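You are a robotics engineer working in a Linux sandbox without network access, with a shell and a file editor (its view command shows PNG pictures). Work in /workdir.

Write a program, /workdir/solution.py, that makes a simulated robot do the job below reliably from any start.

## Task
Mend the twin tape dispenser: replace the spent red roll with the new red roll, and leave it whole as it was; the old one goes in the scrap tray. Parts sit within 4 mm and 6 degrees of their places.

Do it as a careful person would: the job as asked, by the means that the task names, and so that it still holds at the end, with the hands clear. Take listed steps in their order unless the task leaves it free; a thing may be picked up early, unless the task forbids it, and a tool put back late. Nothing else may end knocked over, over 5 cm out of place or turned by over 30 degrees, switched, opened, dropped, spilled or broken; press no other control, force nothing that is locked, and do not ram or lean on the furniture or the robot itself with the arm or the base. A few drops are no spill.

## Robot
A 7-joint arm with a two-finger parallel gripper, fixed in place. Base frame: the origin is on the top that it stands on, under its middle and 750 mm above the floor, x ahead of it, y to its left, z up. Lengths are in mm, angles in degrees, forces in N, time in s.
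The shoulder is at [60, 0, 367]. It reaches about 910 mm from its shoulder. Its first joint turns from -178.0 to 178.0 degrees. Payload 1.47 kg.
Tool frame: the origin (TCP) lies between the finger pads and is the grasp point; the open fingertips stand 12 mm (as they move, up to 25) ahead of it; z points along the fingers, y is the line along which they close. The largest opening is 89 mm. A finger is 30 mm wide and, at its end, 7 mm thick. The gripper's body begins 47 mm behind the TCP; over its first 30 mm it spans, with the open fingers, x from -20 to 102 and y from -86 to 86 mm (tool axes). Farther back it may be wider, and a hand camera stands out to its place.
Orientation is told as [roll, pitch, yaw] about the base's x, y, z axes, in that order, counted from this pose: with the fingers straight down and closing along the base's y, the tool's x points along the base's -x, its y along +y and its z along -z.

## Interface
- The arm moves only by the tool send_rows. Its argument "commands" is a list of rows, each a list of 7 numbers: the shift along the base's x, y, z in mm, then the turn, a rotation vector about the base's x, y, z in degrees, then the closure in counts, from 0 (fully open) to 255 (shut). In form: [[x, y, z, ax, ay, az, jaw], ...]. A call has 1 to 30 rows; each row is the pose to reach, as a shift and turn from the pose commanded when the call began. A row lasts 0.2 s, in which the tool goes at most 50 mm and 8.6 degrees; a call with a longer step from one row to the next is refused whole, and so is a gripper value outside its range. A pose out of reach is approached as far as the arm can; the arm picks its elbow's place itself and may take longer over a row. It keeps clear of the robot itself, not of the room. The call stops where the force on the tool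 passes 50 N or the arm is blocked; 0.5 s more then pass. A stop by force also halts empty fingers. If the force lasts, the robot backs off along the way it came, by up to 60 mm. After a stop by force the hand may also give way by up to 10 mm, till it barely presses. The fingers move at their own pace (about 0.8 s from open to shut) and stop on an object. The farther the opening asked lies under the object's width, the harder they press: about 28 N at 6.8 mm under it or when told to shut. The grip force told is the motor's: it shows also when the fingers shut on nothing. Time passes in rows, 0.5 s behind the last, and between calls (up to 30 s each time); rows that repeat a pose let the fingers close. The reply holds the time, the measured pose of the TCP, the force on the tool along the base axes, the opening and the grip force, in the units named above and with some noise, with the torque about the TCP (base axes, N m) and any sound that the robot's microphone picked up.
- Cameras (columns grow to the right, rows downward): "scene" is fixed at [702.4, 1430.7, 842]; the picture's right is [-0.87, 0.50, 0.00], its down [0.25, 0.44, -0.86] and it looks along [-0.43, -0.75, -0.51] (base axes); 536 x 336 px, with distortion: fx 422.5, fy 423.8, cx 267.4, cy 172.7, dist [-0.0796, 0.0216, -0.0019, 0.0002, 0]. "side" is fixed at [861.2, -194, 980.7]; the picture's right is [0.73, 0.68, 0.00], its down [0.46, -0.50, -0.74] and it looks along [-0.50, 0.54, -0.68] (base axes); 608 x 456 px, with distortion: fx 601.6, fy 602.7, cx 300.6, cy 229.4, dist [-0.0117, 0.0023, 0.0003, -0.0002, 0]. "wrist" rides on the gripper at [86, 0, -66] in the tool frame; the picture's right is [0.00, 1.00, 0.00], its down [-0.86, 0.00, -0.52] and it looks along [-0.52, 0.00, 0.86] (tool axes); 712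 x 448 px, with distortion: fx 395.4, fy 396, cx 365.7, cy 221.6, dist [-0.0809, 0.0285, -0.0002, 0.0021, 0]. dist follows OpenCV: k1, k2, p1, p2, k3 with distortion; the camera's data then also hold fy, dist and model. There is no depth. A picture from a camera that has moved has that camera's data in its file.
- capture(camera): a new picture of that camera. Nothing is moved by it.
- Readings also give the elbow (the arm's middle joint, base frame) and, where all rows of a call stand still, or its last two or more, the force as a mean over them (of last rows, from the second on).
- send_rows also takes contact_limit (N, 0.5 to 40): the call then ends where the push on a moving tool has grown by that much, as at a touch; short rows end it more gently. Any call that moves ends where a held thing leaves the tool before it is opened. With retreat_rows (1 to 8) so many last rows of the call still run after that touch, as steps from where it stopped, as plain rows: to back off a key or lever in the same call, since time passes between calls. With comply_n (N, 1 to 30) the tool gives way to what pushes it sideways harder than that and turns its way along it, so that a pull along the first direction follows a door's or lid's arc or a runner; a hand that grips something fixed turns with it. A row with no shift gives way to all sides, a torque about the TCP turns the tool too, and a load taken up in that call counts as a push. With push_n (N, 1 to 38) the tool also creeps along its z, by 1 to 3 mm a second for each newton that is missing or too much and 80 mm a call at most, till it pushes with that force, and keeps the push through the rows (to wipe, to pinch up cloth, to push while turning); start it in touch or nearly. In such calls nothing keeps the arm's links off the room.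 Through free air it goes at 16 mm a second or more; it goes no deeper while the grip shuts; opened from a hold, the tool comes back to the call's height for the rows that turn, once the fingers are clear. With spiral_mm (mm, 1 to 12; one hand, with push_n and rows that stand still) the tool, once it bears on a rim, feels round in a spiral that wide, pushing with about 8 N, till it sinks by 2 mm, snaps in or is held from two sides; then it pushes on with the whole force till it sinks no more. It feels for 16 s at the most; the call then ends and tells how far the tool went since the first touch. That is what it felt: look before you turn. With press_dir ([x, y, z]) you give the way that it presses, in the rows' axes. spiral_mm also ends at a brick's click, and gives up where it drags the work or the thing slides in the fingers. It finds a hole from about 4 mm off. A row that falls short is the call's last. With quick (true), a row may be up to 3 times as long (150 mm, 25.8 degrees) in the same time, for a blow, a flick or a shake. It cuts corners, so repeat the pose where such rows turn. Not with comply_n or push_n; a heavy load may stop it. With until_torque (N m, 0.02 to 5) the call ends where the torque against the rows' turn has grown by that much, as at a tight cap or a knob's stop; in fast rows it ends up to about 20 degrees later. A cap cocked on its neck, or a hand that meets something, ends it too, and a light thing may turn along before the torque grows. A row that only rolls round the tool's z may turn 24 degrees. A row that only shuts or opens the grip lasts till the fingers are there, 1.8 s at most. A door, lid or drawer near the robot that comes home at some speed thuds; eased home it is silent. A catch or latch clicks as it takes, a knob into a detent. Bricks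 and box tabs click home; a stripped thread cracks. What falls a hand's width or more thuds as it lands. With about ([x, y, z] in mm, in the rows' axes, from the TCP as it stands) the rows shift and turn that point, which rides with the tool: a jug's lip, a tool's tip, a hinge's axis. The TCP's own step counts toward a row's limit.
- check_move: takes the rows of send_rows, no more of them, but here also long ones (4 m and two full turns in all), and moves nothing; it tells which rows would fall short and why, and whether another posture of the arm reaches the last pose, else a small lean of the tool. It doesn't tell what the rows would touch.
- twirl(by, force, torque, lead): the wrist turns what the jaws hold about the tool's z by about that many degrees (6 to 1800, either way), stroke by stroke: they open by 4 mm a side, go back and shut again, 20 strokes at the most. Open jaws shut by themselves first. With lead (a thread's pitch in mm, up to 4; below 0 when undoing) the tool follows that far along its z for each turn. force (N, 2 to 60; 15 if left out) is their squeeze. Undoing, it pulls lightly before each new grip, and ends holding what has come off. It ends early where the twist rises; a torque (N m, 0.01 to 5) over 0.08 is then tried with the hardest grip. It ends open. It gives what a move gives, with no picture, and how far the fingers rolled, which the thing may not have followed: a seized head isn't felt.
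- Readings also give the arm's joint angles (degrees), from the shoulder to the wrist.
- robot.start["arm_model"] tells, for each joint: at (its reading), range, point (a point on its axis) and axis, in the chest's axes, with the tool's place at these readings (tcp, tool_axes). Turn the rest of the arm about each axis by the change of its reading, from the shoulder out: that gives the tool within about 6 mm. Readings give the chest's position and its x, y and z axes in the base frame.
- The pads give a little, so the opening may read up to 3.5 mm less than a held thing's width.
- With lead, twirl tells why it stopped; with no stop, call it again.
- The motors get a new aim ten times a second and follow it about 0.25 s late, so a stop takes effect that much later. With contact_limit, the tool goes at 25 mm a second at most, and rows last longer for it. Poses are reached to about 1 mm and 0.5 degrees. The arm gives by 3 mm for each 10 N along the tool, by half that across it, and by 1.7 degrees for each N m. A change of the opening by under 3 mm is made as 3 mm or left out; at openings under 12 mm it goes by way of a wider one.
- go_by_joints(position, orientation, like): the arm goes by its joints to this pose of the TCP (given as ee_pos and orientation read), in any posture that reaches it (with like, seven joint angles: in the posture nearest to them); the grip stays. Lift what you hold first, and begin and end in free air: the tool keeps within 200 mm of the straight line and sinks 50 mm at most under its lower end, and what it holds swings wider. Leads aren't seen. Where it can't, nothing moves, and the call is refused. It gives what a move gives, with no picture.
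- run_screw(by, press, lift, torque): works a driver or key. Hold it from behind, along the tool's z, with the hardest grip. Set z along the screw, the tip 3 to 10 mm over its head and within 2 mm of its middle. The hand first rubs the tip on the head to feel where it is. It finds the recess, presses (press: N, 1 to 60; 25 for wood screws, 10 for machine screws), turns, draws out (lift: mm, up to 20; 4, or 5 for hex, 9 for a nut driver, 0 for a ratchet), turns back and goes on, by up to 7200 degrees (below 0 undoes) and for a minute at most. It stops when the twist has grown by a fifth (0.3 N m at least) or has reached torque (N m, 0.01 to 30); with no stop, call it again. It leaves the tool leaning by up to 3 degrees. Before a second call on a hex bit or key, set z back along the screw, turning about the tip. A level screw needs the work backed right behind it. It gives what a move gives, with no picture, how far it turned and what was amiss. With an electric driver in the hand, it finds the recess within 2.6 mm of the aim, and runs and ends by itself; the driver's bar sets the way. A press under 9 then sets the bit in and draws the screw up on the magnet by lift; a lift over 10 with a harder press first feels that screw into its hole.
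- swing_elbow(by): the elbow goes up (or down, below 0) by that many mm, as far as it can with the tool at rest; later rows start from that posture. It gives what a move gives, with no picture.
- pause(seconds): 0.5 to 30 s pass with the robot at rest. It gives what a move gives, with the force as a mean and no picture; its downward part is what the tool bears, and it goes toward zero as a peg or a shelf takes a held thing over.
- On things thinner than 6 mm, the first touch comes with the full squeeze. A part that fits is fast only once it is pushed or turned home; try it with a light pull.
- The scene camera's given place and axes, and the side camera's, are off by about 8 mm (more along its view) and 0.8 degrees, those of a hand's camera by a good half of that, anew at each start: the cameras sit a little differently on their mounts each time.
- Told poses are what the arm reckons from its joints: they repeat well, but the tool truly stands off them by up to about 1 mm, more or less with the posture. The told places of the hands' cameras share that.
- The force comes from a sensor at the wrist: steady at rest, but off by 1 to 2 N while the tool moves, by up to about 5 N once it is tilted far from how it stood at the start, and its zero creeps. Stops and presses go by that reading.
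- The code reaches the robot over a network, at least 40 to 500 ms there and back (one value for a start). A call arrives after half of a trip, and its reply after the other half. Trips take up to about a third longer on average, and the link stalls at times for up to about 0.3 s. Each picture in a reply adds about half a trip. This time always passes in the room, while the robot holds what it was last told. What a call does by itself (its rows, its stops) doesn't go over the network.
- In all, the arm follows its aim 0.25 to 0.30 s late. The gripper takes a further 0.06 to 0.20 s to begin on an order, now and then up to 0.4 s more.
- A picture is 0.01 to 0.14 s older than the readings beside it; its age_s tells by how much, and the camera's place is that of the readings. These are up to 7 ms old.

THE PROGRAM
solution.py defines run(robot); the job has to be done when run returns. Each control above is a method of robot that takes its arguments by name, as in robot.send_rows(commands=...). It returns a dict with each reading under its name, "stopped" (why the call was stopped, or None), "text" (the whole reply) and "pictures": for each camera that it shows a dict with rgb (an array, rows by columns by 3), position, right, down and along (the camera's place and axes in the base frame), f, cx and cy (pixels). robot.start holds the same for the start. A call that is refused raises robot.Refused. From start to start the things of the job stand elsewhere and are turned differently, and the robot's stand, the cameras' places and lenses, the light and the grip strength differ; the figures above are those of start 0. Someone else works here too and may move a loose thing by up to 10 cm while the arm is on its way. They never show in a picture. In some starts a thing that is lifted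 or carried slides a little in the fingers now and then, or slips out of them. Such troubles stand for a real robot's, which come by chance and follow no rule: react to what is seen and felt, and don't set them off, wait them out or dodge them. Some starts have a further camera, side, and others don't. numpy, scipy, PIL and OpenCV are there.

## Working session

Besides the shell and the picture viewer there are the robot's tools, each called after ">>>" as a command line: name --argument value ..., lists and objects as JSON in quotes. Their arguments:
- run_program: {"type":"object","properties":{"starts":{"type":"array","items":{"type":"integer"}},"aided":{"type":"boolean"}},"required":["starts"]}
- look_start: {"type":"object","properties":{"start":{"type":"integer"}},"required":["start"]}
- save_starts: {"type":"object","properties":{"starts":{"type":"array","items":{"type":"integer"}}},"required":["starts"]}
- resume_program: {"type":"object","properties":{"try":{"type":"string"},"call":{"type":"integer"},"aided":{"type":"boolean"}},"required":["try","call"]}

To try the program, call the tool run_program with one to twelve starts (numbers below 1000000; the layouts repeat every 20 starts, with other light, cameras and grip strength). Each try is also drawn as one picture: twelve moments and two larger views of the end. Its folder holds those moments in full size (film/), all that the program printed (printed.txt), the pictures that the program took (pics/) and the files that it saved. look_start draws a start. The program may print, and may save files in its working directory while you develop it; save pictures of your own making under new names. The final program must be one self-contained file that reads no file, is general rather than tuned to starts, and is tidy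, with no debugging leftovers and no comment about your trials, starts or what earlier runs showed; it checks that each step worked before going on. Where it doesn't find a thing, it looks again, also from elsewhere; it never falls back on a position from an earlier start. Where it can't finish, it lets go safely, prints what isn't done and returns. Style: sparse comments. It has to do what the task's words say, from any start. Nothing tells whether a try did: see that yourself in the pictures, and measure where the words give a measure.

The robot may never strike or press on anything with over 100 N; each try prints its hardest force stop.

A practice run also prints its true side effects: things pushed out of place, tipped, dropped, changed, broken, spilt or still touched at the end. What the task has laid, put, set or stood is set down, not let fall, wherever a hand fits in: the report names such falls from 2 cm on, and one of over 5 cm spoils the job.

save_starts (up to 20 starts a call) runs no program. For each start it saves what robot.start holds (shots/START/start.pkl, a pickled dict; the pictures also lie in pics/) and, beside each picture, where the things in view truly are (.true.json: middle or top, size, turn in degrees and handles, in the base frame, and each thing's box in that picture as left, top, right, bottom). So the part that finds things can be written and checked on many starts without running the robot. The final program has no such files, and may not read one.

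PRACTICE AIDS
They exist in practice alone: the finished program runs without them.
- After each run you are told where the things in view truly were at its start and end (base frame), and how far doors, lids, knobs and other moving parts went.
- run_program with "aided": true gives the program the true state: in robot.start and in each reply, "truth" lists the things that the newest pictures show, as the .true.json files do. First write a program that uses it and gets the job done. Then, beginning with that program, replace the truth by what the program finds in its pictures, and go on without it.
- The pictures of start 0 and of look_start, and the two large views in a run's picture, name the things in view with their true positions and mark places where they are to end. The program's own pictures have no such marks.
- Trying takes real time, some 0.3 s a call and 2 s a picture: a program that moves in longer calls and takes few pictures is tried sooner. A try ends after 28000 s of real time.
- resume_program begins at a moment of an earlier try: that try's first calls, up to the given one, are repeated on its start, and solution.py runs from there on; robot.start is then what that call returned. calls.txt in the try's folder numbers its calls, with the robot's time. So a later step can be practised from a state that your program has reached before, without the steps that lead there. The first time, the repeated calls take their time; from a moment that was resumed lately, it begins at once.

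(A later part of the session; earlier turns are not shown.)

```bash
cd /workdir && cat dev/src/e_bench.py
```

```text
# ---------------------------------------------------------------- finding, taking and putting

class Grip(namedtuple("Grip", "cost p R opening width then")):
    def dearer(self, by):
        return self._replace(cost=self.cost + by)


COST = attrgetter("cost")
AXES = np.array([pointing(az, rise) for rise in range(-90, 91, 22) for az in
                 np.linspace(0, 360, 1 + int(16 * np.cos(np.radians(rise))), endpoint=False)])
SPINS = turn(np.outer(np.arange(0, 180, 15), UP))
TIPPED = (SPINS[:, None] @ turn(np.outer((0, -35, 35), X))).reshape(-1, 3, 3)
FACES = (SPINS[:6, None] @ Rotation.create_group("O").as_matrix()).reshape(-1, 3, 3)
MOUNT_VIEWS = [((0, -96, 160), 90, 0), ((0, -70, 145), 60, 25), ((0, -40, 155), 0, 0),
               ((0, -10, 160), -90, -20), ((0, 0, 160), -90, 0)]
OVERVIEWS = [((-90, 20, 290), -90), ((-40, 50, 280), 0), ((130, 10, 290), -90),
             ((270, 10, 230), 0, 30), ((60, -10, 260), 60), ((-60, 130, 280), -30)]


class Bench:
    """What is known of the things on the bench, and the skills to find and move them."""

    def __init__(self, robot):
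        self.robot, self.arm = robot, Arm(robot)
        self.white, self.mount = None, np.zeros(6)
        self.dispenser, self.tray = Thing("dispenser", DISPENSER), Thing("tray", TRAY)
        self.hood, self.clip = Thing("hood", HOOD), Thing("clip", CLIP)
        self.spent, self.new = Thing("spent roll", SPENT_ROLL + SPOOL), Thing("new roll", NEW_ROLL)
        self.spool = Thing("spool", SPOOL)
        green_roll, green_clip = Thing("green roll", GREEN_ROLL), Thing("green clip", CLIP)
        self.seats = {self.hood: (HANDLE_SEAT, np.eye(3)), self.clip: (CLIP_SEAT, np.eye(3)),
                      self.spent: (AXLE_SEAT, pointing(180, 0)), green_roll: ((31, 20, 54), pointing(180, 0)),
                      green_clip: ((31, 20, 74), np.eye(3))}
        self.things = [self.dispenser, self.tray, self.new, self.spool, *self.seats]
        self.room = [Thing("stand", ROBOT_STAND, np.zeros(3))]
        self.frame = None
        self.held = self.in_hand = self.source = None
        self.tried = []

    def aim(self, az, lean=0.0):
        return self.dispenser.R @ aim(az, lean)

    def others(self, *things):
        if self.held:
            self.held.p, self.held.R = self.arm.pos + self.arm.rot @ self.in_hand.p, self.arm.rot @ self.in_hand.R
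        return [t for t in self.things if t.p is not None and t not in things]

    def look(self):
        picture = self.robot.capture(camera="wrist")["pictures"]["wrist"]
        if self.white is None and self.frame:
            self.white = white_of(picture["rgb"])
        fingers = Thing("fingers", finger_shape(self.arm.width), self.arm.pos, self.arm.rot)
        return View(picture, self.white, self.mount, [fingers, self.room[0]])

    def clearance(self, points, p, R, but=None):
        points = p + points @ R.T
        return min(t.gap(points) for t in self.others(self.held, but) + self.room)

    def route(self, p, R, levels, margin):
        """A swing toward a pose that starts and ends at least at these levels; None if it is not free."""
        arm, kinematics = self.arm, self.arm.kinematics
        points = hand_cloud(arm.width)
        if self.held:
            points = np.vstack([points, self.in_hand.p + cloud(self.held.shape) @ self.in_hand.R.T])
        start, end = (np.r_[q[:2], max(q[2], level)] for q, level in zip((arm.p, p), levels))
        if min(self.clearance(points, start, arm.R), self.clearance(points, end, R)) < margin:
            return None
        q0, q1 = kinematics.inverse(start, arm.R, arm.joints), kinematics.posture(end, R)[1]
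        if q0 is None or q1 is None:
            return None
        legs = [q0] + kinematics.legs(q0, q1)
        way = [q for a, b in zip(legs, legs[1:]) for q in np.linspace(a, b, 9)[1:]]
        free = all(self.clearance(points, *kinematics.forward(q)[:2]) >= margin for q in way)
        return (start, end, legs) if free else None

    def travel(self, p, R, detours=3):
        """Go to a pose, over everything that is in the way. A held part is carried as low as may be."""
        arm = self.arm
        levels = min(arm.p[2], p[2]) + np.arange(0, 300, 20)
        for top in levels:
            if route := self.route(p, R, (top, top), 12):
                break
        else:
            raise Trouble("there is no free way for the hand")
        if self.held:
            lower = (self.route(p, R, (top, low), 18) for low in levels if p[2] - 20 < low < top)
            route = next(filter(None, lower), route)
        start, end, legs = route
        if start[2] > arm.p[2]:
            arm.lift(start[2] - arm.p[2], step=25)
        for q in legs[1:-1]:
            if not arm.swing(q, *arm.kinematics.forward(q)[:2]):
                if not detours:
                    raise Trouble("the arm finds no way")
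                return self.travel(p, R, detours - 1)
        arm.swing(legs[-1], end, R)
        if end[2] > p[2] and arm.move(p, step=5, limit=5):
            raise Trouble("the hand met something on its way down")

    def view_from(self, place, az, lean=0):
        self.travel(self.dispenser.at(*place), self.aim(az, lean))
        return self.look()

    def set_dispenser(self, p, R):
        self.dispenser.p, self.dispenser.R = np.r_[p[:2], 0], turn(UP * bearing(R[:, 0]))
        for thing, (place, axes) in self.seats.items():
            thing.p, thing.R = self.dispenser.at(*place), self.dispenser.R @ axes

    def guess_dispenser(self):
        """Find the dispenser roughly with the fixed cameras, or else by a sweep of the hand's."""
        views = [View(self.robot.capture(camera=name)["pictures"][name]) for name in self.robot.start["pictures"]]
        for heading in (60, 20, -20, -60, 100, None):
            merit, p, yaw = survey(views)
            if merit > 0.08:
                self.set_dispenser(p, turn(UP * yaw))
                self.frame = self.dispenser.moved(self.dispenser.p)
                return
            if heading is not None:
                self.travel(turn(UP * heading) @ [430, 0, 420], aim(heading + 60))
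                views.append(self.look())
        raise Trouble("the dispenser is not to be seen")

    def find_dispenser(self):
        shape = DISPENSER_SHUT if self.hood in self.seats else DISPENSER
        offsets = np.insert(np.mgrid[-96:97:16, -96:97:16].reshape(2, -1).T, 2, 0, axis=1)
        for place in ((20, -10, 300), (-50, 40, 330), (70, -60, 330)):
            views, others = [self.view_from(place, -90)], [self.held] if self.held else []
            guess = search(Thing("", shape), views, others, self.dispenser.p + offsets,
                           turn(np.outer(range(-24, 25, 8), UP)) @ self.dispenser.R, [8, 8, 0, 0, 0, 5])
            found, share = fit(self.dispenser.moved(guess.p, guess.R), views, others, [10, 10, 0.1, 0.1, 0.1, 8], 16)
            if share > 0.6:
                return self.set_dispenser(found.p, found.R)
        raise Trouble("the dispenser's marks are not to be seen")

    def calibrate(self):
        """Measure how the camera sits on the hand, from the dispenser's marks seen from all round."""
        views = [self.view_from(*pose) for pose in MOUNT_VIEWS]
        found, share = fit(self.dispenser, views, [], [6, 6, 0.3, 0.1, 0.1, 2], 30, calibrate=True)
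        if share < 0.7:
            self.mount[:] = 0
            raise Trouble("the views of the dispenser disagree")
        self.set_dispenser(found.p, found.R)
        self.frame = self.dispenser.moved(self.dispenser.p)
        self.room[1:] = [Thing("ground", GROUND, self.frame.p, self.frame.R),
                         Thing("leaflet", LEAFLET_ROOM, self.frame.at(0, 140, 0), self.frame.R @ turn(X * -24))]

    def check_dispenser(self, view):
        """Follow the dispenser's small slides; false if it is not where it was."""
        others = self.others(self.dispenser, self.hood)
        found, share = fit(self.dispenser, [view], others, [1.5, 1.5, 0.05, 0.02, 0.02, 1], 10)
        if view.camera()[1][2, 2] > -0.7:  # a grazing view is too vague to correct by
            return share > 0.4 and np.linalg.norm(found.p - self.dispenser.p) < 4
        if share > 0.5:
            self.set_dispenser(found.p, found.R)
        return share > 0.5

    def measure_dispenser(self):
        for _ in range(2):
            view = self.view_from((0, 0, 170), -90)
            if self.check_dispenser(view):
                return view
            self.find_dispenser()
        raise Trouble("the dispenser does not stay put")

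    def measure_tray(self):
        guess = self.tray
        if guess.p is None:
            guess = guess.moved(self.dispenser.at(*TRAY_PLACE), self.dispenser.R)
        offsets = np.insert(np.mgrid[-96:97:24, -96:97:24].reshape(2, -1).T, 2, 0, axis=1)
        for height, az in ((210, -90), (300, -60)):
            self.travel(guess.at(0, 10, height), self.aim(az))
            views, others = [self.look()], self.others(self.tray)
            rough = search(guess, views, others, guess.p + offsets, SPINS[:1] @ guess.R, [10, 10, 0, 0, 0, 10])
            for start in (guess, rough):
                found, share = fit(start, views, others, [5, 5, 0.1, 0.1, 0.1, 5], 16)
                if share > 0.45 and likeness(found, views, others) > 0.85:
                    self.tray.p, self.tray.R = found.p, found.R
                    return
        raise Trouble("the tray is not to be seen")

    def over_tray(self, thing):
        return (np.abs((thing.p - self.tray.p) @ self.tray.R)[:2] < [42, 62]).all()

    def plausible(self, find):
        """Whether a find is at a likely height, is no drawing on the leaflet and, if the hood, is upright."""
        upright = find.shape is not HOOD or find.axis[2] > 0.8
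        return upright and -6 < find.squared().bottom < 95 and self.room[-1].gap(find.p[None]) > 0

    def spot(self, thing, views):
        """Look for a thing in some views, first where it was; gives the merit of the find, or 0."""
        others = self.others(thing)
        opaque = [t for t in others if t is not self.hood]
        turns = TIPPED if thing is self.hood else FACES if thing is self.clip else AXES

        def guesses():
            if thing.p is not None:
                yield thing
                yield search(thing, views, others, thing.p[None], np.tile(thing.R, (10, 1, 1)), [6, 6, 3, 14, 14, 14])
            for view in views:
                origin = view.camera()[0]
                for ray in patches(thing, view, opaque):
                    places = origin + np.outer((np.arange(10, 130, 13) - origin[2]) / ray[2], ray)
                    if (np.abs((places[2] - self.frame.at(50, 60, 0)) @ self.frame.R) < [400, 200, 99]).all():
                        found = search(thing, views, others, places, turns, [4, 4, 5, 10, 10, 10])
                        yield found
                        if thing.shape[-1] is SPOOL[-1]:
                            yield found.moved(found.p, found.R @ turn(X * 180))

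        best_merit, best = 0.62 - 0.05 * len(views), None
        for count, guess in enumerate(guesses()):
            found, merit = match(guess, views, others, [4, 4, 3, 6, 6, 6], 10)
            if merit > best_merit and self.plausible(found):
                best_merit, best = merit, found
            if best_merit > (0.75, 0.68, 1)[min(count, 2)]:
                break
        if best is None:
            return 0
        if thing in (self.hood, self.clip) and (best.R * thing.R)[:, :2].sum() < 0:
            best.R = best.R @ HALF_TURN
        square = best.squared()
        leans = thing is not self.hood and np.linalg.norm(turn_vector(square.R @ best.R.T)) > 6
        for rest, tilt, needed in ((square, 0.02, 0.85 if leans else 0.55), (best, 1, 0.55)):
            levels = [TRAY_FLOOR] if self.over_tray(rest) else [0, BOARD_TOP] + [WELL_RIM] * (thing is self.new)
            level = min(levels, key=lambda z: abs(z - rest.bottom))
            if abs(level - rest.bottom) < 7:
                rest = rest.moved(rest.p + UP * (level - rest.bottom))
                found, merit = match(rest, views, others, [3, 3, 0.02, tilt, tilt, 3], 6)
                if merit > needed * best_merit:
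                    best = found
                    break
        thing.p, thing.R = best.p, best.R
        return best_merit

    def views_of(self, p, az):
        """Two pictures of a place from above, taken side by side; none if there is no room."""
        points, posture = hand_cloud(self.arm.width), self.arm.kinematics.posture
        for lean, swerve in product((0, -18, -35), (0, 45, -45, 90, -90, 135, -135, 180)):
            R = self.aim(az + swerve, lean)
            places = [p + R @ [15, side, min(-115, p[2] - 150)] for side in (-35, 35)]
            if all(self.clearance(points, q, R) > 15 and posture(q, R)[0] < 80 for q in places):
                return [self.travel(q, R) or self.look() for q in places]
        return []

    def inspect(self, thing, az):
        """Look closely at the place where a thing was, from a second side too if in doubt."""
        p, R, views = thing.p, thing.R, []
        for side in (az, 0 if az else -90):
            thing.p, thing.R = p, R
            views += self.views_of(p, side)
            merit = self.spot(thing, views) if views else 0
            if merit > 0.75:
                break
        return merit

    def find(self, thing, az=0):
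        """Measure a loose thing from close by, after a search of the bench if it is not there."""
        overviews = iter(OVERVIEWS)
        for _ in range(5):
            was = thing.p
            if was is not None and self.inspect(thing, az):
                if np.linalg.norm((thing.p - was)[:2]) < 45:
                    return
                continue
            if not any(self.spot(thing, [self.view_from(*pose)]) for pose in overviews):
                break
        raise Trouble(f"the {thing.name} is not to be seen")

    def choose(self, thing, grips):
        """The cheapest grip that has room, is in reach and has not been tried, or None."""
        rated, clouds = [], {}
        for grip in grips:
            if grip.opening not in clouds:
                clouds[grip.opening] = hand_cloud(grip.opening)
            points = clouds[grip.opening]
            tips = points[:, 2] > -5
            body = self.clearance(points[~tips], grip.p, grip.R, thing)
            room = min(body - 4, self.clearance(points[tips], grip.p, grip.R, thing))
            repeats = sum(np.linalg.norm(grip.p - p) < 15 and np.linalg.norm(turn_vector(grip.R @ R.T)) < 25
                          for p, R in self.tried)
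            if room > -3 and repeats < 3:
                rated.append(grip.dearer(20 * max(0, 1.5 - room) + max(0, 25 - body) + 40 * repeats))
        posture = self.arm.kinematics.posture
        rated = [g.dearer(0.4 * posture(g.p, g.R)[0] + 0.01 * posture(g.p + UP * 70, g.R)[0] ** 2)
                 for g in sorted(rated, key=COST)[:25]]
        for grip in sorted(rated, key=COST):
            if grip.cost < np.inf and self.arm.reaches(grip.p - UP * 5, grip.R):
                return grip
        return None

    def drag_clear(self, thing):
        """Draw a thing away from what hems it in, with the fingertips on its top."""
        arm = self.arm
        ways = turn(np.outer(range(0, 360, 15), UP)) @ X
        low = np.r_[thing.p[:2], thing.bottom + 12]
        free = np.minimum(cast(self.others(thing) + self.room, low, ways)[0], 100) @ ways
        way = unit(free + 200 * unit((self.frame.at(90, 20, 0) - low) * [1, 1, 0]))
        points = thing.p + cloud(thing.shape[:2]) @ thing.R.T
        top = points[points[:, 2] > points[:, 2].max() - 1].mean(axis=0) + way * 4
        touches = []
        for az, (lean, edge) in product(range(0, 360, 45), ((0, 0), (25, -15))):
            R = aim(bearing(way) + az, lean)
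            touches.append(Grip(lean + az % 180 / 9, top - R @ [edge, 0, fingertip(0)], R, 0, 0, None))
        if not (touch := self.choose(thing, touches)):
            return
        arm.open(0)
        self.travel(touch.p + UP * 25, touch.R)
        if arm.feel(touch.p - UP * 5):
            arm.shift(UP * -1)
            arm.shift(way * 22, step=2, limit=8)
        arm.lift(25, step=5)

    def take(self, thing, grips):
        """Grasp a thing at its known pose by the best of grips(thing), after a last look from close by."""
        arm = self.arm
        grip = self.choose(thing, grips(thing))
        if not grip:
            if thing not in self.seats:
                self.drag_clear(thing)
            raise Trouble(f"there is no room to take the {thing.name}")
        self.tried.append((grip.p, grip.R))
        back = UP * 18 - grip.R[:, 2] * 20
        arm.open(grip.opening)
        self.travel(grip.p + back, grip.R)
        view, was, axes = self.look(), thing.p, grip.R.T @ thing.R
        if thing in self.seats:
            if not self.check_dispenser(view):
                raise Trouble("the dispenser has moved")
        else:
            found, merit = match(thing, [view], self.others(thing), [3, 3, 0.3, 0.3, 0.3, 3], 14)
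            if merit < 0.4 or np.linalg.norm(found.p - was) > 5:
                raise Trouble(f"the {thing.name} has moved")
            shift, sight = found.p - was, unit(was - view.camera()[0])
            thing.p = was + (shift - sight * (shift @ sight)) * [1, 1, 0]
        p = grip.p + thing.p - was
        arm.shift(thing.p - was - (back - UP * back[2]) * 0.3)
        if arm.feel(p, step=3):
            if np.linalg.norm(arm.pos - p) > 3.5:
                raise Trouble(f"the fingers met something before the {thing.name}")
            arm.shift(UP * 0.7)
        arm.heard, pos = "", arm.pos
        if not arm.shut_on(grip.width):
            arm.open(grip.opening)
            raise Trouble(f"the fingers missed the {thing.name}")
        self.held, self.in_hand = thing, thing.moved((thing.p - pos) @ grip.R * [1, 0, 1], axes)
        self.source = thing.p, grip.R
        self.tried.pop()
        return grip

    def check_hold(self, view, play=(3, 0.1, 5, 0.5, 2, 0.5)):
        """Measure how far the held thing has slid in the fingers."""
        others, rot = self.others(self.held), self.arm.rot
        best_merit, upright = 0.1, aim(bearing(rot[:, 1]) + 90)
        for sag in (0, 6, 12):
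            found, merit = match(self.held.moved(self.held.p - UP * sag), [view], others, play, 20, upright)
            merit *= 1 - sag / 100
            if merit > best_merit:
                best_merit, self.in_hand = merit, found.moved((found.p - self.arm.pos) @ rot, rot.T @ found.R)
            if best_merit > 0.7:
                break

    def hand_for(self, centre, R):
        return centre - R @ self.in_hand.p

    def rest_at(self, place, R):
        """Where the held thing's middle is when it rests on a place, with the hand's axes at R."""
        return place - UP * self.in_hand.moved(np.zeros(3), R @ self.in_hand.R).bottom

    def release(self, spare=10):
        arm = self.arm
        self.others()
        self.held = None
        arm.open(arm.width + spare)
        arm.lift(12, back=28)

    def lower_onto(self, place, R, play=(3, 0.1, 5, 0.5, 2, 0.5)):
        """Set the held thing on a place, still holding it; false if something else is there."""
        self.travel(self.hand_for(self.rest_at(place, R), R) + UP * 35, R)
        self.check_hold(self.look(), play)
        p = self.hand_for(self.rest_at(place, R), R)
        self.arm.move(np.r_[p[:2], self.arm.p[2]])
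        return self.arm.feel(p - UP * 12) and self.arm.pos[2] - p[2] < 8

    def feel_in(self, centre, slack, pattern):
        """Lower the held thing to its seat, feeling round where it stops too high; true if it got in."""
        arm = self.arm
        p, pattern, offset = self.hand_for(centre, arm.R), iter(pattern), np.zeros(3)
        for _ in range(14):
            arm.shift(np.r_[(p + offset - arm.pos)[:2], 0])
            idle, arm.heard = arm.force, ""
            arm.feel(p + offset - UP * 3)
            if arm.pos[2] - p[2] < slack:
                return True
            push = (arm.force - idle) * [1, 1, 0]
            arm.shift(UP * 5)
            if np.linalg.norm(push) > 1.5:
                offset = offset + unit(push) * 1.1
            elif (step := next(pattern, None)) is not None:
                offset = self.dispenser.R @ [*step, 0]
            else:
                break
        return False

    def insert(self, hover, slack, pattern):
        """Insert the held thing. hover() brings it over its seat, measures anew and gives the seat."""
        if not any(self.feel_in(hover(), slack, pattern[:count]) for count in (2, 4, None)):
            raise Trouble(f"the {self.held.name} does not go in")

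    def press_on(self, top, az, opening):
        """Press a part home with the fingertips, at a point on its top."""
        arm, p = self.arm, top + UP * fingertip(opening)
        arm.open(opening)
        self.travel(p + UP * 22, self.aim(az))
        arm.heard = ""
        snapped = arm.feel(p - UP * 10) and arm.press("snap", 9)
        arm.lift(30, step=40)
        return snapped or "snap" in arm.heard

    def recover(self):
        """Put back whatever is held and bring the hand clear."""
        arm = self.arm
        if self.held and not arm.holding:
            self.others()
            p, home = self.held.p, self.source[0]
            self.held.p = home if np.linalg.norm((p - home)[:2]) < 25 else np.r_[p[:2], 25]
            self.held = None
            arm.open(30)
            arm.read(self.robot.pause(seconds=1.5))
        if self.held:
            p, R = self.source
            if arm.p[2] < self.hand_for(p, R)[2] + 50:
                arm.lift(25, step=8)
            self.travel(self.hand_for(p, R) + UP * 35, R)
            self.let_go()
        elif arm.p[2] < 150:
            arm.lift(20, back=20)

    def let_go(self):
        """Set what is held down right where the hand is."""
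        if self.held:
            self.arm.feel(self.arm.pos * [1, 1, 0], step=3)
            self.release()
```

```bash
cd /workdir && cat dev/src/f_job.py
```

```text
# ---------------------------------------------------------------- the job

def fixed_grip(thing, place, R, opening, width, cost=0):
    return Grip(cost, thing.at(*place), thing.R @ R, opening, width, None)


def grips_across(thing, centre, width, opening, depth, rises, leans, skew=8):
    """Grips over a round thing's diameter, after which its axis can be tipped to one of the rises.

    A rise is the axis's angle from the camera's side up. Each grip's `then` holds the rise that it
    serves and the lean of the hand that gives it, which lies within leans.
    """
    axis = thing.axis
    for az in bearing(axis) + np.arange(0, 360, 15):
        flat = aim(az)
        askew = abs(np.degrees(np.arcsin(axis @ flat[:, 1])))
        rise = np.degrees(np.arctan2(axis[2], axis @ flat[:, 0]))
        for wanted in rises if askew < skew else ():
            change = wrap(wanted - rise)
            for lean in {0, 15, -15, 30, -38, 57, -round(change)}:
                if -38 <= lean <= 57 and leans[0] <= lean + change <= leans[1]:
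                    R = aim(az, lean)
                    aside = np.clip(0.7 * (lean if abs(lean) > abs(lean + change) else lean + change), -10, 10)
                    p = centre - R[:, 2] * (fingertip(width) - depth) + R[:, 0] * aside
                    cost = 1.5 * askew + 0.3 * abs(lean) + 0.5 * abs(lean + change)
                    yield Grip(cost, p, R, opening, width, (wanted, lean + change))


def preferring(grips, heading, weight=0.1):
    return [g.dearer(weight * abs(wrap(bearing(g.R[:, 1]) + 90 - heading))) for g in grips]


def cross_pattern(*steps):
    return [(side * x, side * y) for x, y in steps for side in (1, -1)]


SLIDES_DOWN = (0.05, 0.05, 6, 0.1, 0.1, 0.1)
CLIP_GRIP, CLIP_HEADING = (19.6, 0, 30.4), 25
CLIP_SIDES = [(sign * axis, width, centre) for sign in (1, -1)
              for axis, width, centre in ((X, 49, (0, 0, 4)), (Y, 18, (17, 0, 4)), (UP, 33, (19, 0, 0.6)))]


class Job(Bench):
    @property
    def yaw(self):
        return bearing(self.dispenser.R[:, 0])

    def survey_bench(self):
        self.arm.open(FULL_OPENING)
        if self.arm.p[2] < 320:
            self.arm.move(np.r_[self.arm.p[:2], 320])
        self.guess_dispenser()
        self.find_dispenser()
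        self.calibrate()
        self.measure_tray()
        self.find(self.new)

    def unseat(self, thing, grips):
        """Take a part off the dispenser, or from where it fell."""
        if thing in self.seats:
            self.measure_dispenser()
        else:
            self.find(thing)
        self.take(thing, grips)
        if not self.arm.pull_free():
            self.release()
            raise Trouble(f"the {thing.name} does not come off")
        self.seats.pop(thing, None)

    @staticmethod
    def hood_grips(hood):
        return [fixed_grip(hood, (0, 0, 18.2), aim(-90), 30, 10)]

    def clip_grips(self, clip):
        """Grips by the bar's sides, from which the clip can be both seated and stood on its end."""
        return [fixed_grip(clip.moved(clip.p, clip.R @ flip), CLIP_GRIP, aim(0, -30), 34, 18, cost)
                for flip, cost in ((np.eye(3), 0), (HALF_TURN, 100))]

    def park(self, spots, R, play):
        for x, y in spots:
            if self.lower_onto(self.frame.at(x, y, 0), R, play):
                return self.release(16)
        raise Trouble(f"there is no free place for the {self.held.name}")

    def park_hood(self):
        self.unseat(self.hood, self.hood_grips)
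        self.arm.lift(60)
        self.park(HOOD_SPOTS, self.aim(-90), SLIDES_DOWN)

    def park_clip(self):
        if self.clip not in self.seats:
            self.right_clip()
        self.unseat(self.clip, self.clip_grips)
        self.arm.lift(30)
        self.park(CLIP_SPOTS, self.aim(CLIP_HEADING, 60), (4, 0.1, 4, 0.1, 1, 0.1))

    def put_in_tray(self, y, R, spare=10):
        self.arm.lift(25, step=8)
        for _ in range(2):
            if self.lower_onto(self.tray.at(0, y, TRAY_FLOOR), R):
                return self.release(spare)
            self.measure_tray()
        raise Trouble("there is something in the way in the tray")

    def righting_grips(self, clip):
        """Grips on a fallen clip. Each one's `then` holds the hand's axes for setting it down in the tray."""
        standing = self.tray.R @ aim(65, 60) @ aim(0, -30).T
        for flip, (side, width, centre), lean in product((np.eye(3), HALF_TURN), CLIP_SIDES, range(-30, 61, 30)):
            end = clip.moved(clip.p, clip.R @ flip)
            if abs(end.R[2] @ side) > 0.35:
                continue
            R = aim(bearing(end.R @ side) + 90, lean)
            p = end.at(*centre) - R[:, 2] * (fingertip(width) - 6)
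            p += UP * max(0, clip.bottom + 1.5 - (p + cloud(finger_shape(width)) @ R.T)[:, 2].min())
            lying = self.tray.R @ turn(UP * (90 - bearing(end.R[:, 0]))) @ end.squared().R
            turned = [(100, turn(UP * angle) @ standing) for angle in (90, 180, 270)]
            for cost, axes in [(0, standing), *turned, (200, lying)]:
                change, rest = axes @ end.R.T, end.moved(np.zeros(3), axes)
                p_end = self.tray.at(0, TRAY_MIDDLE, TRAY_FLOOR - rest.bottom) + change @ (p - clip.p)
                R_end = change @ R
                if R_end[2, 2] < -0.4 and R_end[2, 0] > -0.6 and abs(R_end[2, 1]) < 0.4:
                    if self.clearance(hand_cloud(width + 16), p_end, R_end, clip) > 0.5:
                        cost += 0.2 * abs(lean) + 0.4 * self.arm.kinematics.posture(p_end, R_end)[0]
                        yield Grip(cost, p, R, width + 14, width, R_end)

    def right_clip(self):
        """Find the loose clip; if it has fallen, tip and turn it till its bar can be taken."""
        for _ in range(5):
            self.find(self.clip, -60)
            if self.choose(self.clip, self.clip_grips(self.clip)):
                return
            self.put_in_tray(TRAY_MIDDLE, self.take(self.clip, self.righting_grips).then, 16)
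        raise Trouble("the clip does not stay on its end")

    def stands_in_tray(self, roll):
        """Whether a roll stands on its rim in the tray's front half, with the flange to the front."""
        x, y, _ = (roll.p - self.tray.p) @ self.tray.R
        return abs(x) < 14 and -36 < y < -8 and roll.axis @ self.tray.R[:, 1] < -0.9 and abs(roll.axis[2]) < 0.22

    def stand_in_tray(self, roll):
        rim = roll.shape[0]
        width = 2 * rim.hi[0]

        def grips(roll):
            if roll in self.seats:
                clear_of_back_wall = roll.p + self.dispenser.R @ [0, -1.8, fingertip(width) - 10]
                return [Grip(0, clear_of_back_wall, self.aim(0), 41, width, (180, 0))]
            centre = roll.at(*(rim.lo + rim.hi) / 2)
            return preferring(grips_across(roll, centre, width, width + 10, 5.5, (0, 180), (-35, 35)), self.yaw + 55)

        rise, lean = self.take(roll, grips).then
        self.seats.pop(roll, None)
        self.put_in_tray(TRAY_FRONT, self.tray.R @ aim(90 if rise else -90, lean))

    def bring_to_stand(self, roll, az):
        for _ in range(3):
            if roll not in self.seats:
                self.find(roll, az)
                if self.stands_in_tray(roll):
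                    return
                off_seat = np.linalg.norm(roll.p - self.dispenser.at(*AXLE_SEAT))
                if off_seat < 4 and roll.axis @ self.dispenser.R[:, 0] < -0.98:
                    self.seats[roll] = AXLE_SEAT, pointing(180, 0)
                    if roll is self.new:
                        return
            if roll in self.seats:
                self.measure_dispenser()
            self.stand_in_tray(roll)
        raise Trouble(f"the {roll.name} does not stay on its rim")

    def free_spool(self):
        """Hold the spent roll flange up and push its axle against the tray's floor."""
        arm, roll = self.arm, self.spent
        if roll.shape is SPENT_ROLL:
            return

        def grips(roll):
            R = aim(bearing(roll.axis), -38)
            return [Grip(0, roll.p - R[:, 2] * (fingertip(37) - 4.5) + R[:, 0] * 5.5, R, 48, 36.8, None)]

        self.bring_to_stand(roll, -90)
        self.take(roll, grips)
        arm.lift(30)
        if not self.lower_onto(self.tray.at(0, TRAY_BACK, TRAY_FLOOR), self.tray.R @ aim(65, 52)):
            self.others()
            if roll.p[2] > TRAY_FLOOR + 20:
                raise Trouble("there is something in the way in the tray")
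        self.others()
        if roll.p[2] > TRAY_FLOOR + 20:
            arm.press("pop", 4)
            arm.feel(arm.pos - UP * 16, step=1.5)
            self.others()
        if roll.p[2] > TRAY_FLOOR + 19:
            raise Trouble("the spent roll does not come off the spool")
        self.release(8)
        roll.shape, roll.p, roll.R = SPENT_ROLL, np.r_[roll.p[:2], TRAY_FLOOR + 9.5], np.eye(3)
        self.spool.p, self.spool.R = roll.p + UP * 14.5, np.eye(3)

    def flat_grips(self, roll):
        width = 2 * roll.shape[0].hi[0]
        return preferring(grips_across(roll, roll.p, width, width + 18, 5.5, (90, -90), (-15, 55), 24), self.yaw)

    def lies_over_well(self):
        x, y, z = (self.new.p - self.dispenser.at(*OVER_WELL)) @ self.dispenser.R
        return abs(x - 1) < 4.5 and abs(y) < 7 and abs(z) < 3 and abs(self.new.axis[2]) > 0.99

    def lay_new_roll(self):
        """Lay the new roll across the empty well, so that the axle can pass through it."""
        for _ in range(4):
            self.find(self.new)
            if self.lies_over_well():
                return
            _, lean = self.take(self.new, self.flat_grips).then
            self.arm.lift(20)
            if not self.lower_onto(self.dispenser.at(*OVER_WELL) - UP * 9.5, self.aim(0, lean)):
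                raise Trouble("there is something in the way on the dispenser")
            self.release(12)
            self.new.p, self.new.R = self.dispenser.at(*OVER_WELL), np.eye(3)
        raise Trouble("the new roll does not lie flat over the well")

    def find_spool(self):
        """Measure how the spool leans in the spent roll, or else look for it."""
        roll, spool = self.spent, self.spool
        if np.linalg.norm(spool.p - roll.p) < 20 and (views := self.views_of(spool.p, 0)):
            roll.p = fit(roll, views, self.others(roll), [3, 3, 0.02, 0.02, 0.02, 0.02], 8)[0].p
            standing = spool.moved(roll.p + UP * 13.5, np.eye(3))
            found, merit = match(standing, views, self.others(spool), [0.8, 0.8, 1, 10, 10, 1])
            if merit > 0.62:
                spool.p, spool.R = found.p, found.R
                return
        self.find(spool)

    def fit_spool(self):
        """Drop the spool into the new roll and press it home."""
        arm, roll, spool = self.arm, self.new, self.spool
        if roll.shape is not NEW_ROLL:
            return

        def grips(spool):
            both = [g.dearer(-depth) for depth in (2, 7)
                    for g in grips_across(spool, spool.at(0, 0, 12.2), 30, 42, depth, (90,), (-10, 55), 6)]
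            return preferring(both, self.yaw)

        def hover():
            R = self.aim(0, lean)
            self.travel(self.hand_for(roll.p + UP * 55, R), R)
            view = self.look()
            self.check_hold(view, SLIDES_DOWN if abs(lean) < 10 else (3, 0.1, 3, 0.1, 1, 0.1))
            found, share = fit(roll, [view], self.others(roll), [2, 2, 0.1, 0.3, 0.3, 0.3], 12)
            if share < 0.5:
                raise Trouble("the new roll has moved")
            roll.p = found.p
            return roll.p

        if np.linalg.norm(spool.p - roll.p) > 12:
            self.lay_new_roll()
            self.find_spool()
            if spool.axis[2] < 0.7 and not self.choose(spool, grips(spool)):
                self.bring_to_stand(spool, -90)
            _, lean = self.take(spool, grips).then
            arm.shift(spool.axis * 12 * (spool.axis[2] > 0.7) + UP * 12, step=6)
            self.insert(hover, 11, cross_pattern((2.5, 0), (0, 2.5)))
            self.release(12)
            spool.p, spool.R = roll.p + UP * 3, np.eye(3)
        self.find(roll)
        if not self.press_on(roll.p + UP * 18, 0, 9):
            self.find(spool)
            raise Trouble("the spool does not click into the new roll")
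        roll.shape, roll.R, spool.p = NEW_ROLL + SPOOL, np.eye(3), None

    def seat_roll(self):
        """Stand the new roll on its rim, take it by its faces and lower its axle into the slots."""
        roll = self.new

        def grips(roll):
            return [Grip(0, roll.p + UP * 42.3, aim(bearing(roll.axis) + 90), 33, 18.8, None)]

        self.bring_to_stand(roll, 0)
        if roll in self.seats:
            return
        self.take(roll, grips)
        self.arm.lift(30)
        self.insert(lambda: self.hover_over(AXLE_SEAT, self.aim(-90), 50, (0.7, 0.1, 6, 0.3, 0.1, 0.3)),
                    4, cross_pattern((0, 1.5), (0, 3), (2, 0), (0, 4.5)))
        self.release()
        roll.p, roll.R = self.dispenser.at(*AXLE_SEAT), pointing(self.yaw + 180, 0)
        view = self.measure_dispenser()
        found, merit = match(Thing("", NEW_ROLL, roll.p, roll.R), [view], self.others(roll), [3] * 6, 10)
        if merit < 0.4 or np.linalg.norm(found.p - roll.p) > 4.5:
            raise Trouble("the new roll does not sit in its slots")
        self.seats[roll] = AXLE_SEAT, pointing(180, 0)

    def hover_over(self, seat, R, height, play):
        """Bring the held thing over its seat, and measure both it and the dispenser there."""
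        for _ in range(2):
            self.travel(self.hand_for(self.dispenser.at(*seat), R) + UP * height, R)
            view = self.look()
            self.check_hold(view, play)
            if self.check_dispenser(view):
                return self.dispenser.at(*seat)
            self.find_dispenser()
        raise Trouble("the dispenser does not stay put")

    def click_in(self, seat, top):
        """Press the held part till it snaps in, if need be with the fingertips on its top after."""
        thing = self.held
        snapped = self.arm.press("snap", 5.5)
        self.release(16)
        if not snapped and not self.press_on(self.dispenser.at(*seat) + UP * top, -90, 0):
            raise Trouble(f"the {thing.name} does not click in")
        self.seats[thing] = seat, np.eye(3)

    def refit_clip(self):
        self.right_clip()
        self.take(self.clip, self.clip_grips)
        self.arm.lift(30)
        self.insert(lambda: self.hover_over(CLIP_SEAT, self.aim(0, -30), 48, (2, 0.1, 2, 0.1, 0.5, 0.1)),
                    4, cross_pattern((1.5, 0), (3, 0), (0, 2), (4.5, 0)))
        self.click_in(CLIP_SEAT, 17)

    def scrap_spent_roll(self):
        """See that the spent roll lies in the tray, and put it there if it does not."""
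        roll = self.spent
        self.measure_tray()
        for _ in range(3):
            self.find(roll)
            if self.over_tray(roll) and roll.bottom < TRAY_FLOOR + 4:
                return
            _, lean = self.take(roll, self.flat_grips).then
            self.put_in_tray(TRAY_BACK, self.tray.R @ aim(90, lean))
        raise Trouble("the spent roll does not stay in the tray")

    def refit_hood(self):
        self.measure_dispenser()
        self.find(self.hood)
        if self.hood.axis[2] < 0.997:
            self.park_hood()
            self.find(self.hood)
        self.take(self.hood, self.hood_grips)
        self.insert(lambda: self.hover_over(HANDLE_SEAT, self.aim(-90), 66, SLIDES_DOWN),
                    3.4, cross_pattern((1.2, 0), (0, 1.4), (1.2, 1.4), (1.2, -1.4), (2.4, 0), (0, 2.8)))
        self.click_in(HANDLE_SEAT, 8)

    def step_back(self):
        self.travel(self.dispenser.at(0, 0, 260), self.aim(-90))


def attempt(job, step):
    """Do a step, recovering and trying anew after trouble; gives the last trouble, or None."""
    problem = None
    for _ in range(10):
        try:
            if problem:
                job.recover()
            step()
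            return None
        except (Trouble, job.robot.Refused) as trouble:
            print(f"{step.__name__}: {trouble}")
            problem = trouble
    return problem


def run(robot):
    job = Job(robot)
    steps = [("find the things", job.survey_bench),
             ("take off the hood", job.park_hood),
             ("take off the clip", job.park_clip),
             ("take the spent roll off its spool", job.free_spool),
             ("click the new roll onto the spool", job.fit_spool),
             ("seat the new roll", job.seat_roll),
             ("put the clip back", job.refit_clip),
             ("leave the spent roll in the tray", job.scrap_spent_roll),
             ("put the hood back", job.refit_hood),
             ("bring the hand clear", job.step_back)]
    for done, (_, step) in enumerate(steps):
        problem = attempt(job, step)
        if problem:
            if attempt(job, job.recover):
                attempt(job, job.let_go)
            print(f"Stopped, since {problem}. Not done: {'; '.join(name for name, _ in steps[done:])}.")
            return
    print("The new red roll is in, clip and hood are back on, and the spent roll is in the tray.")
```

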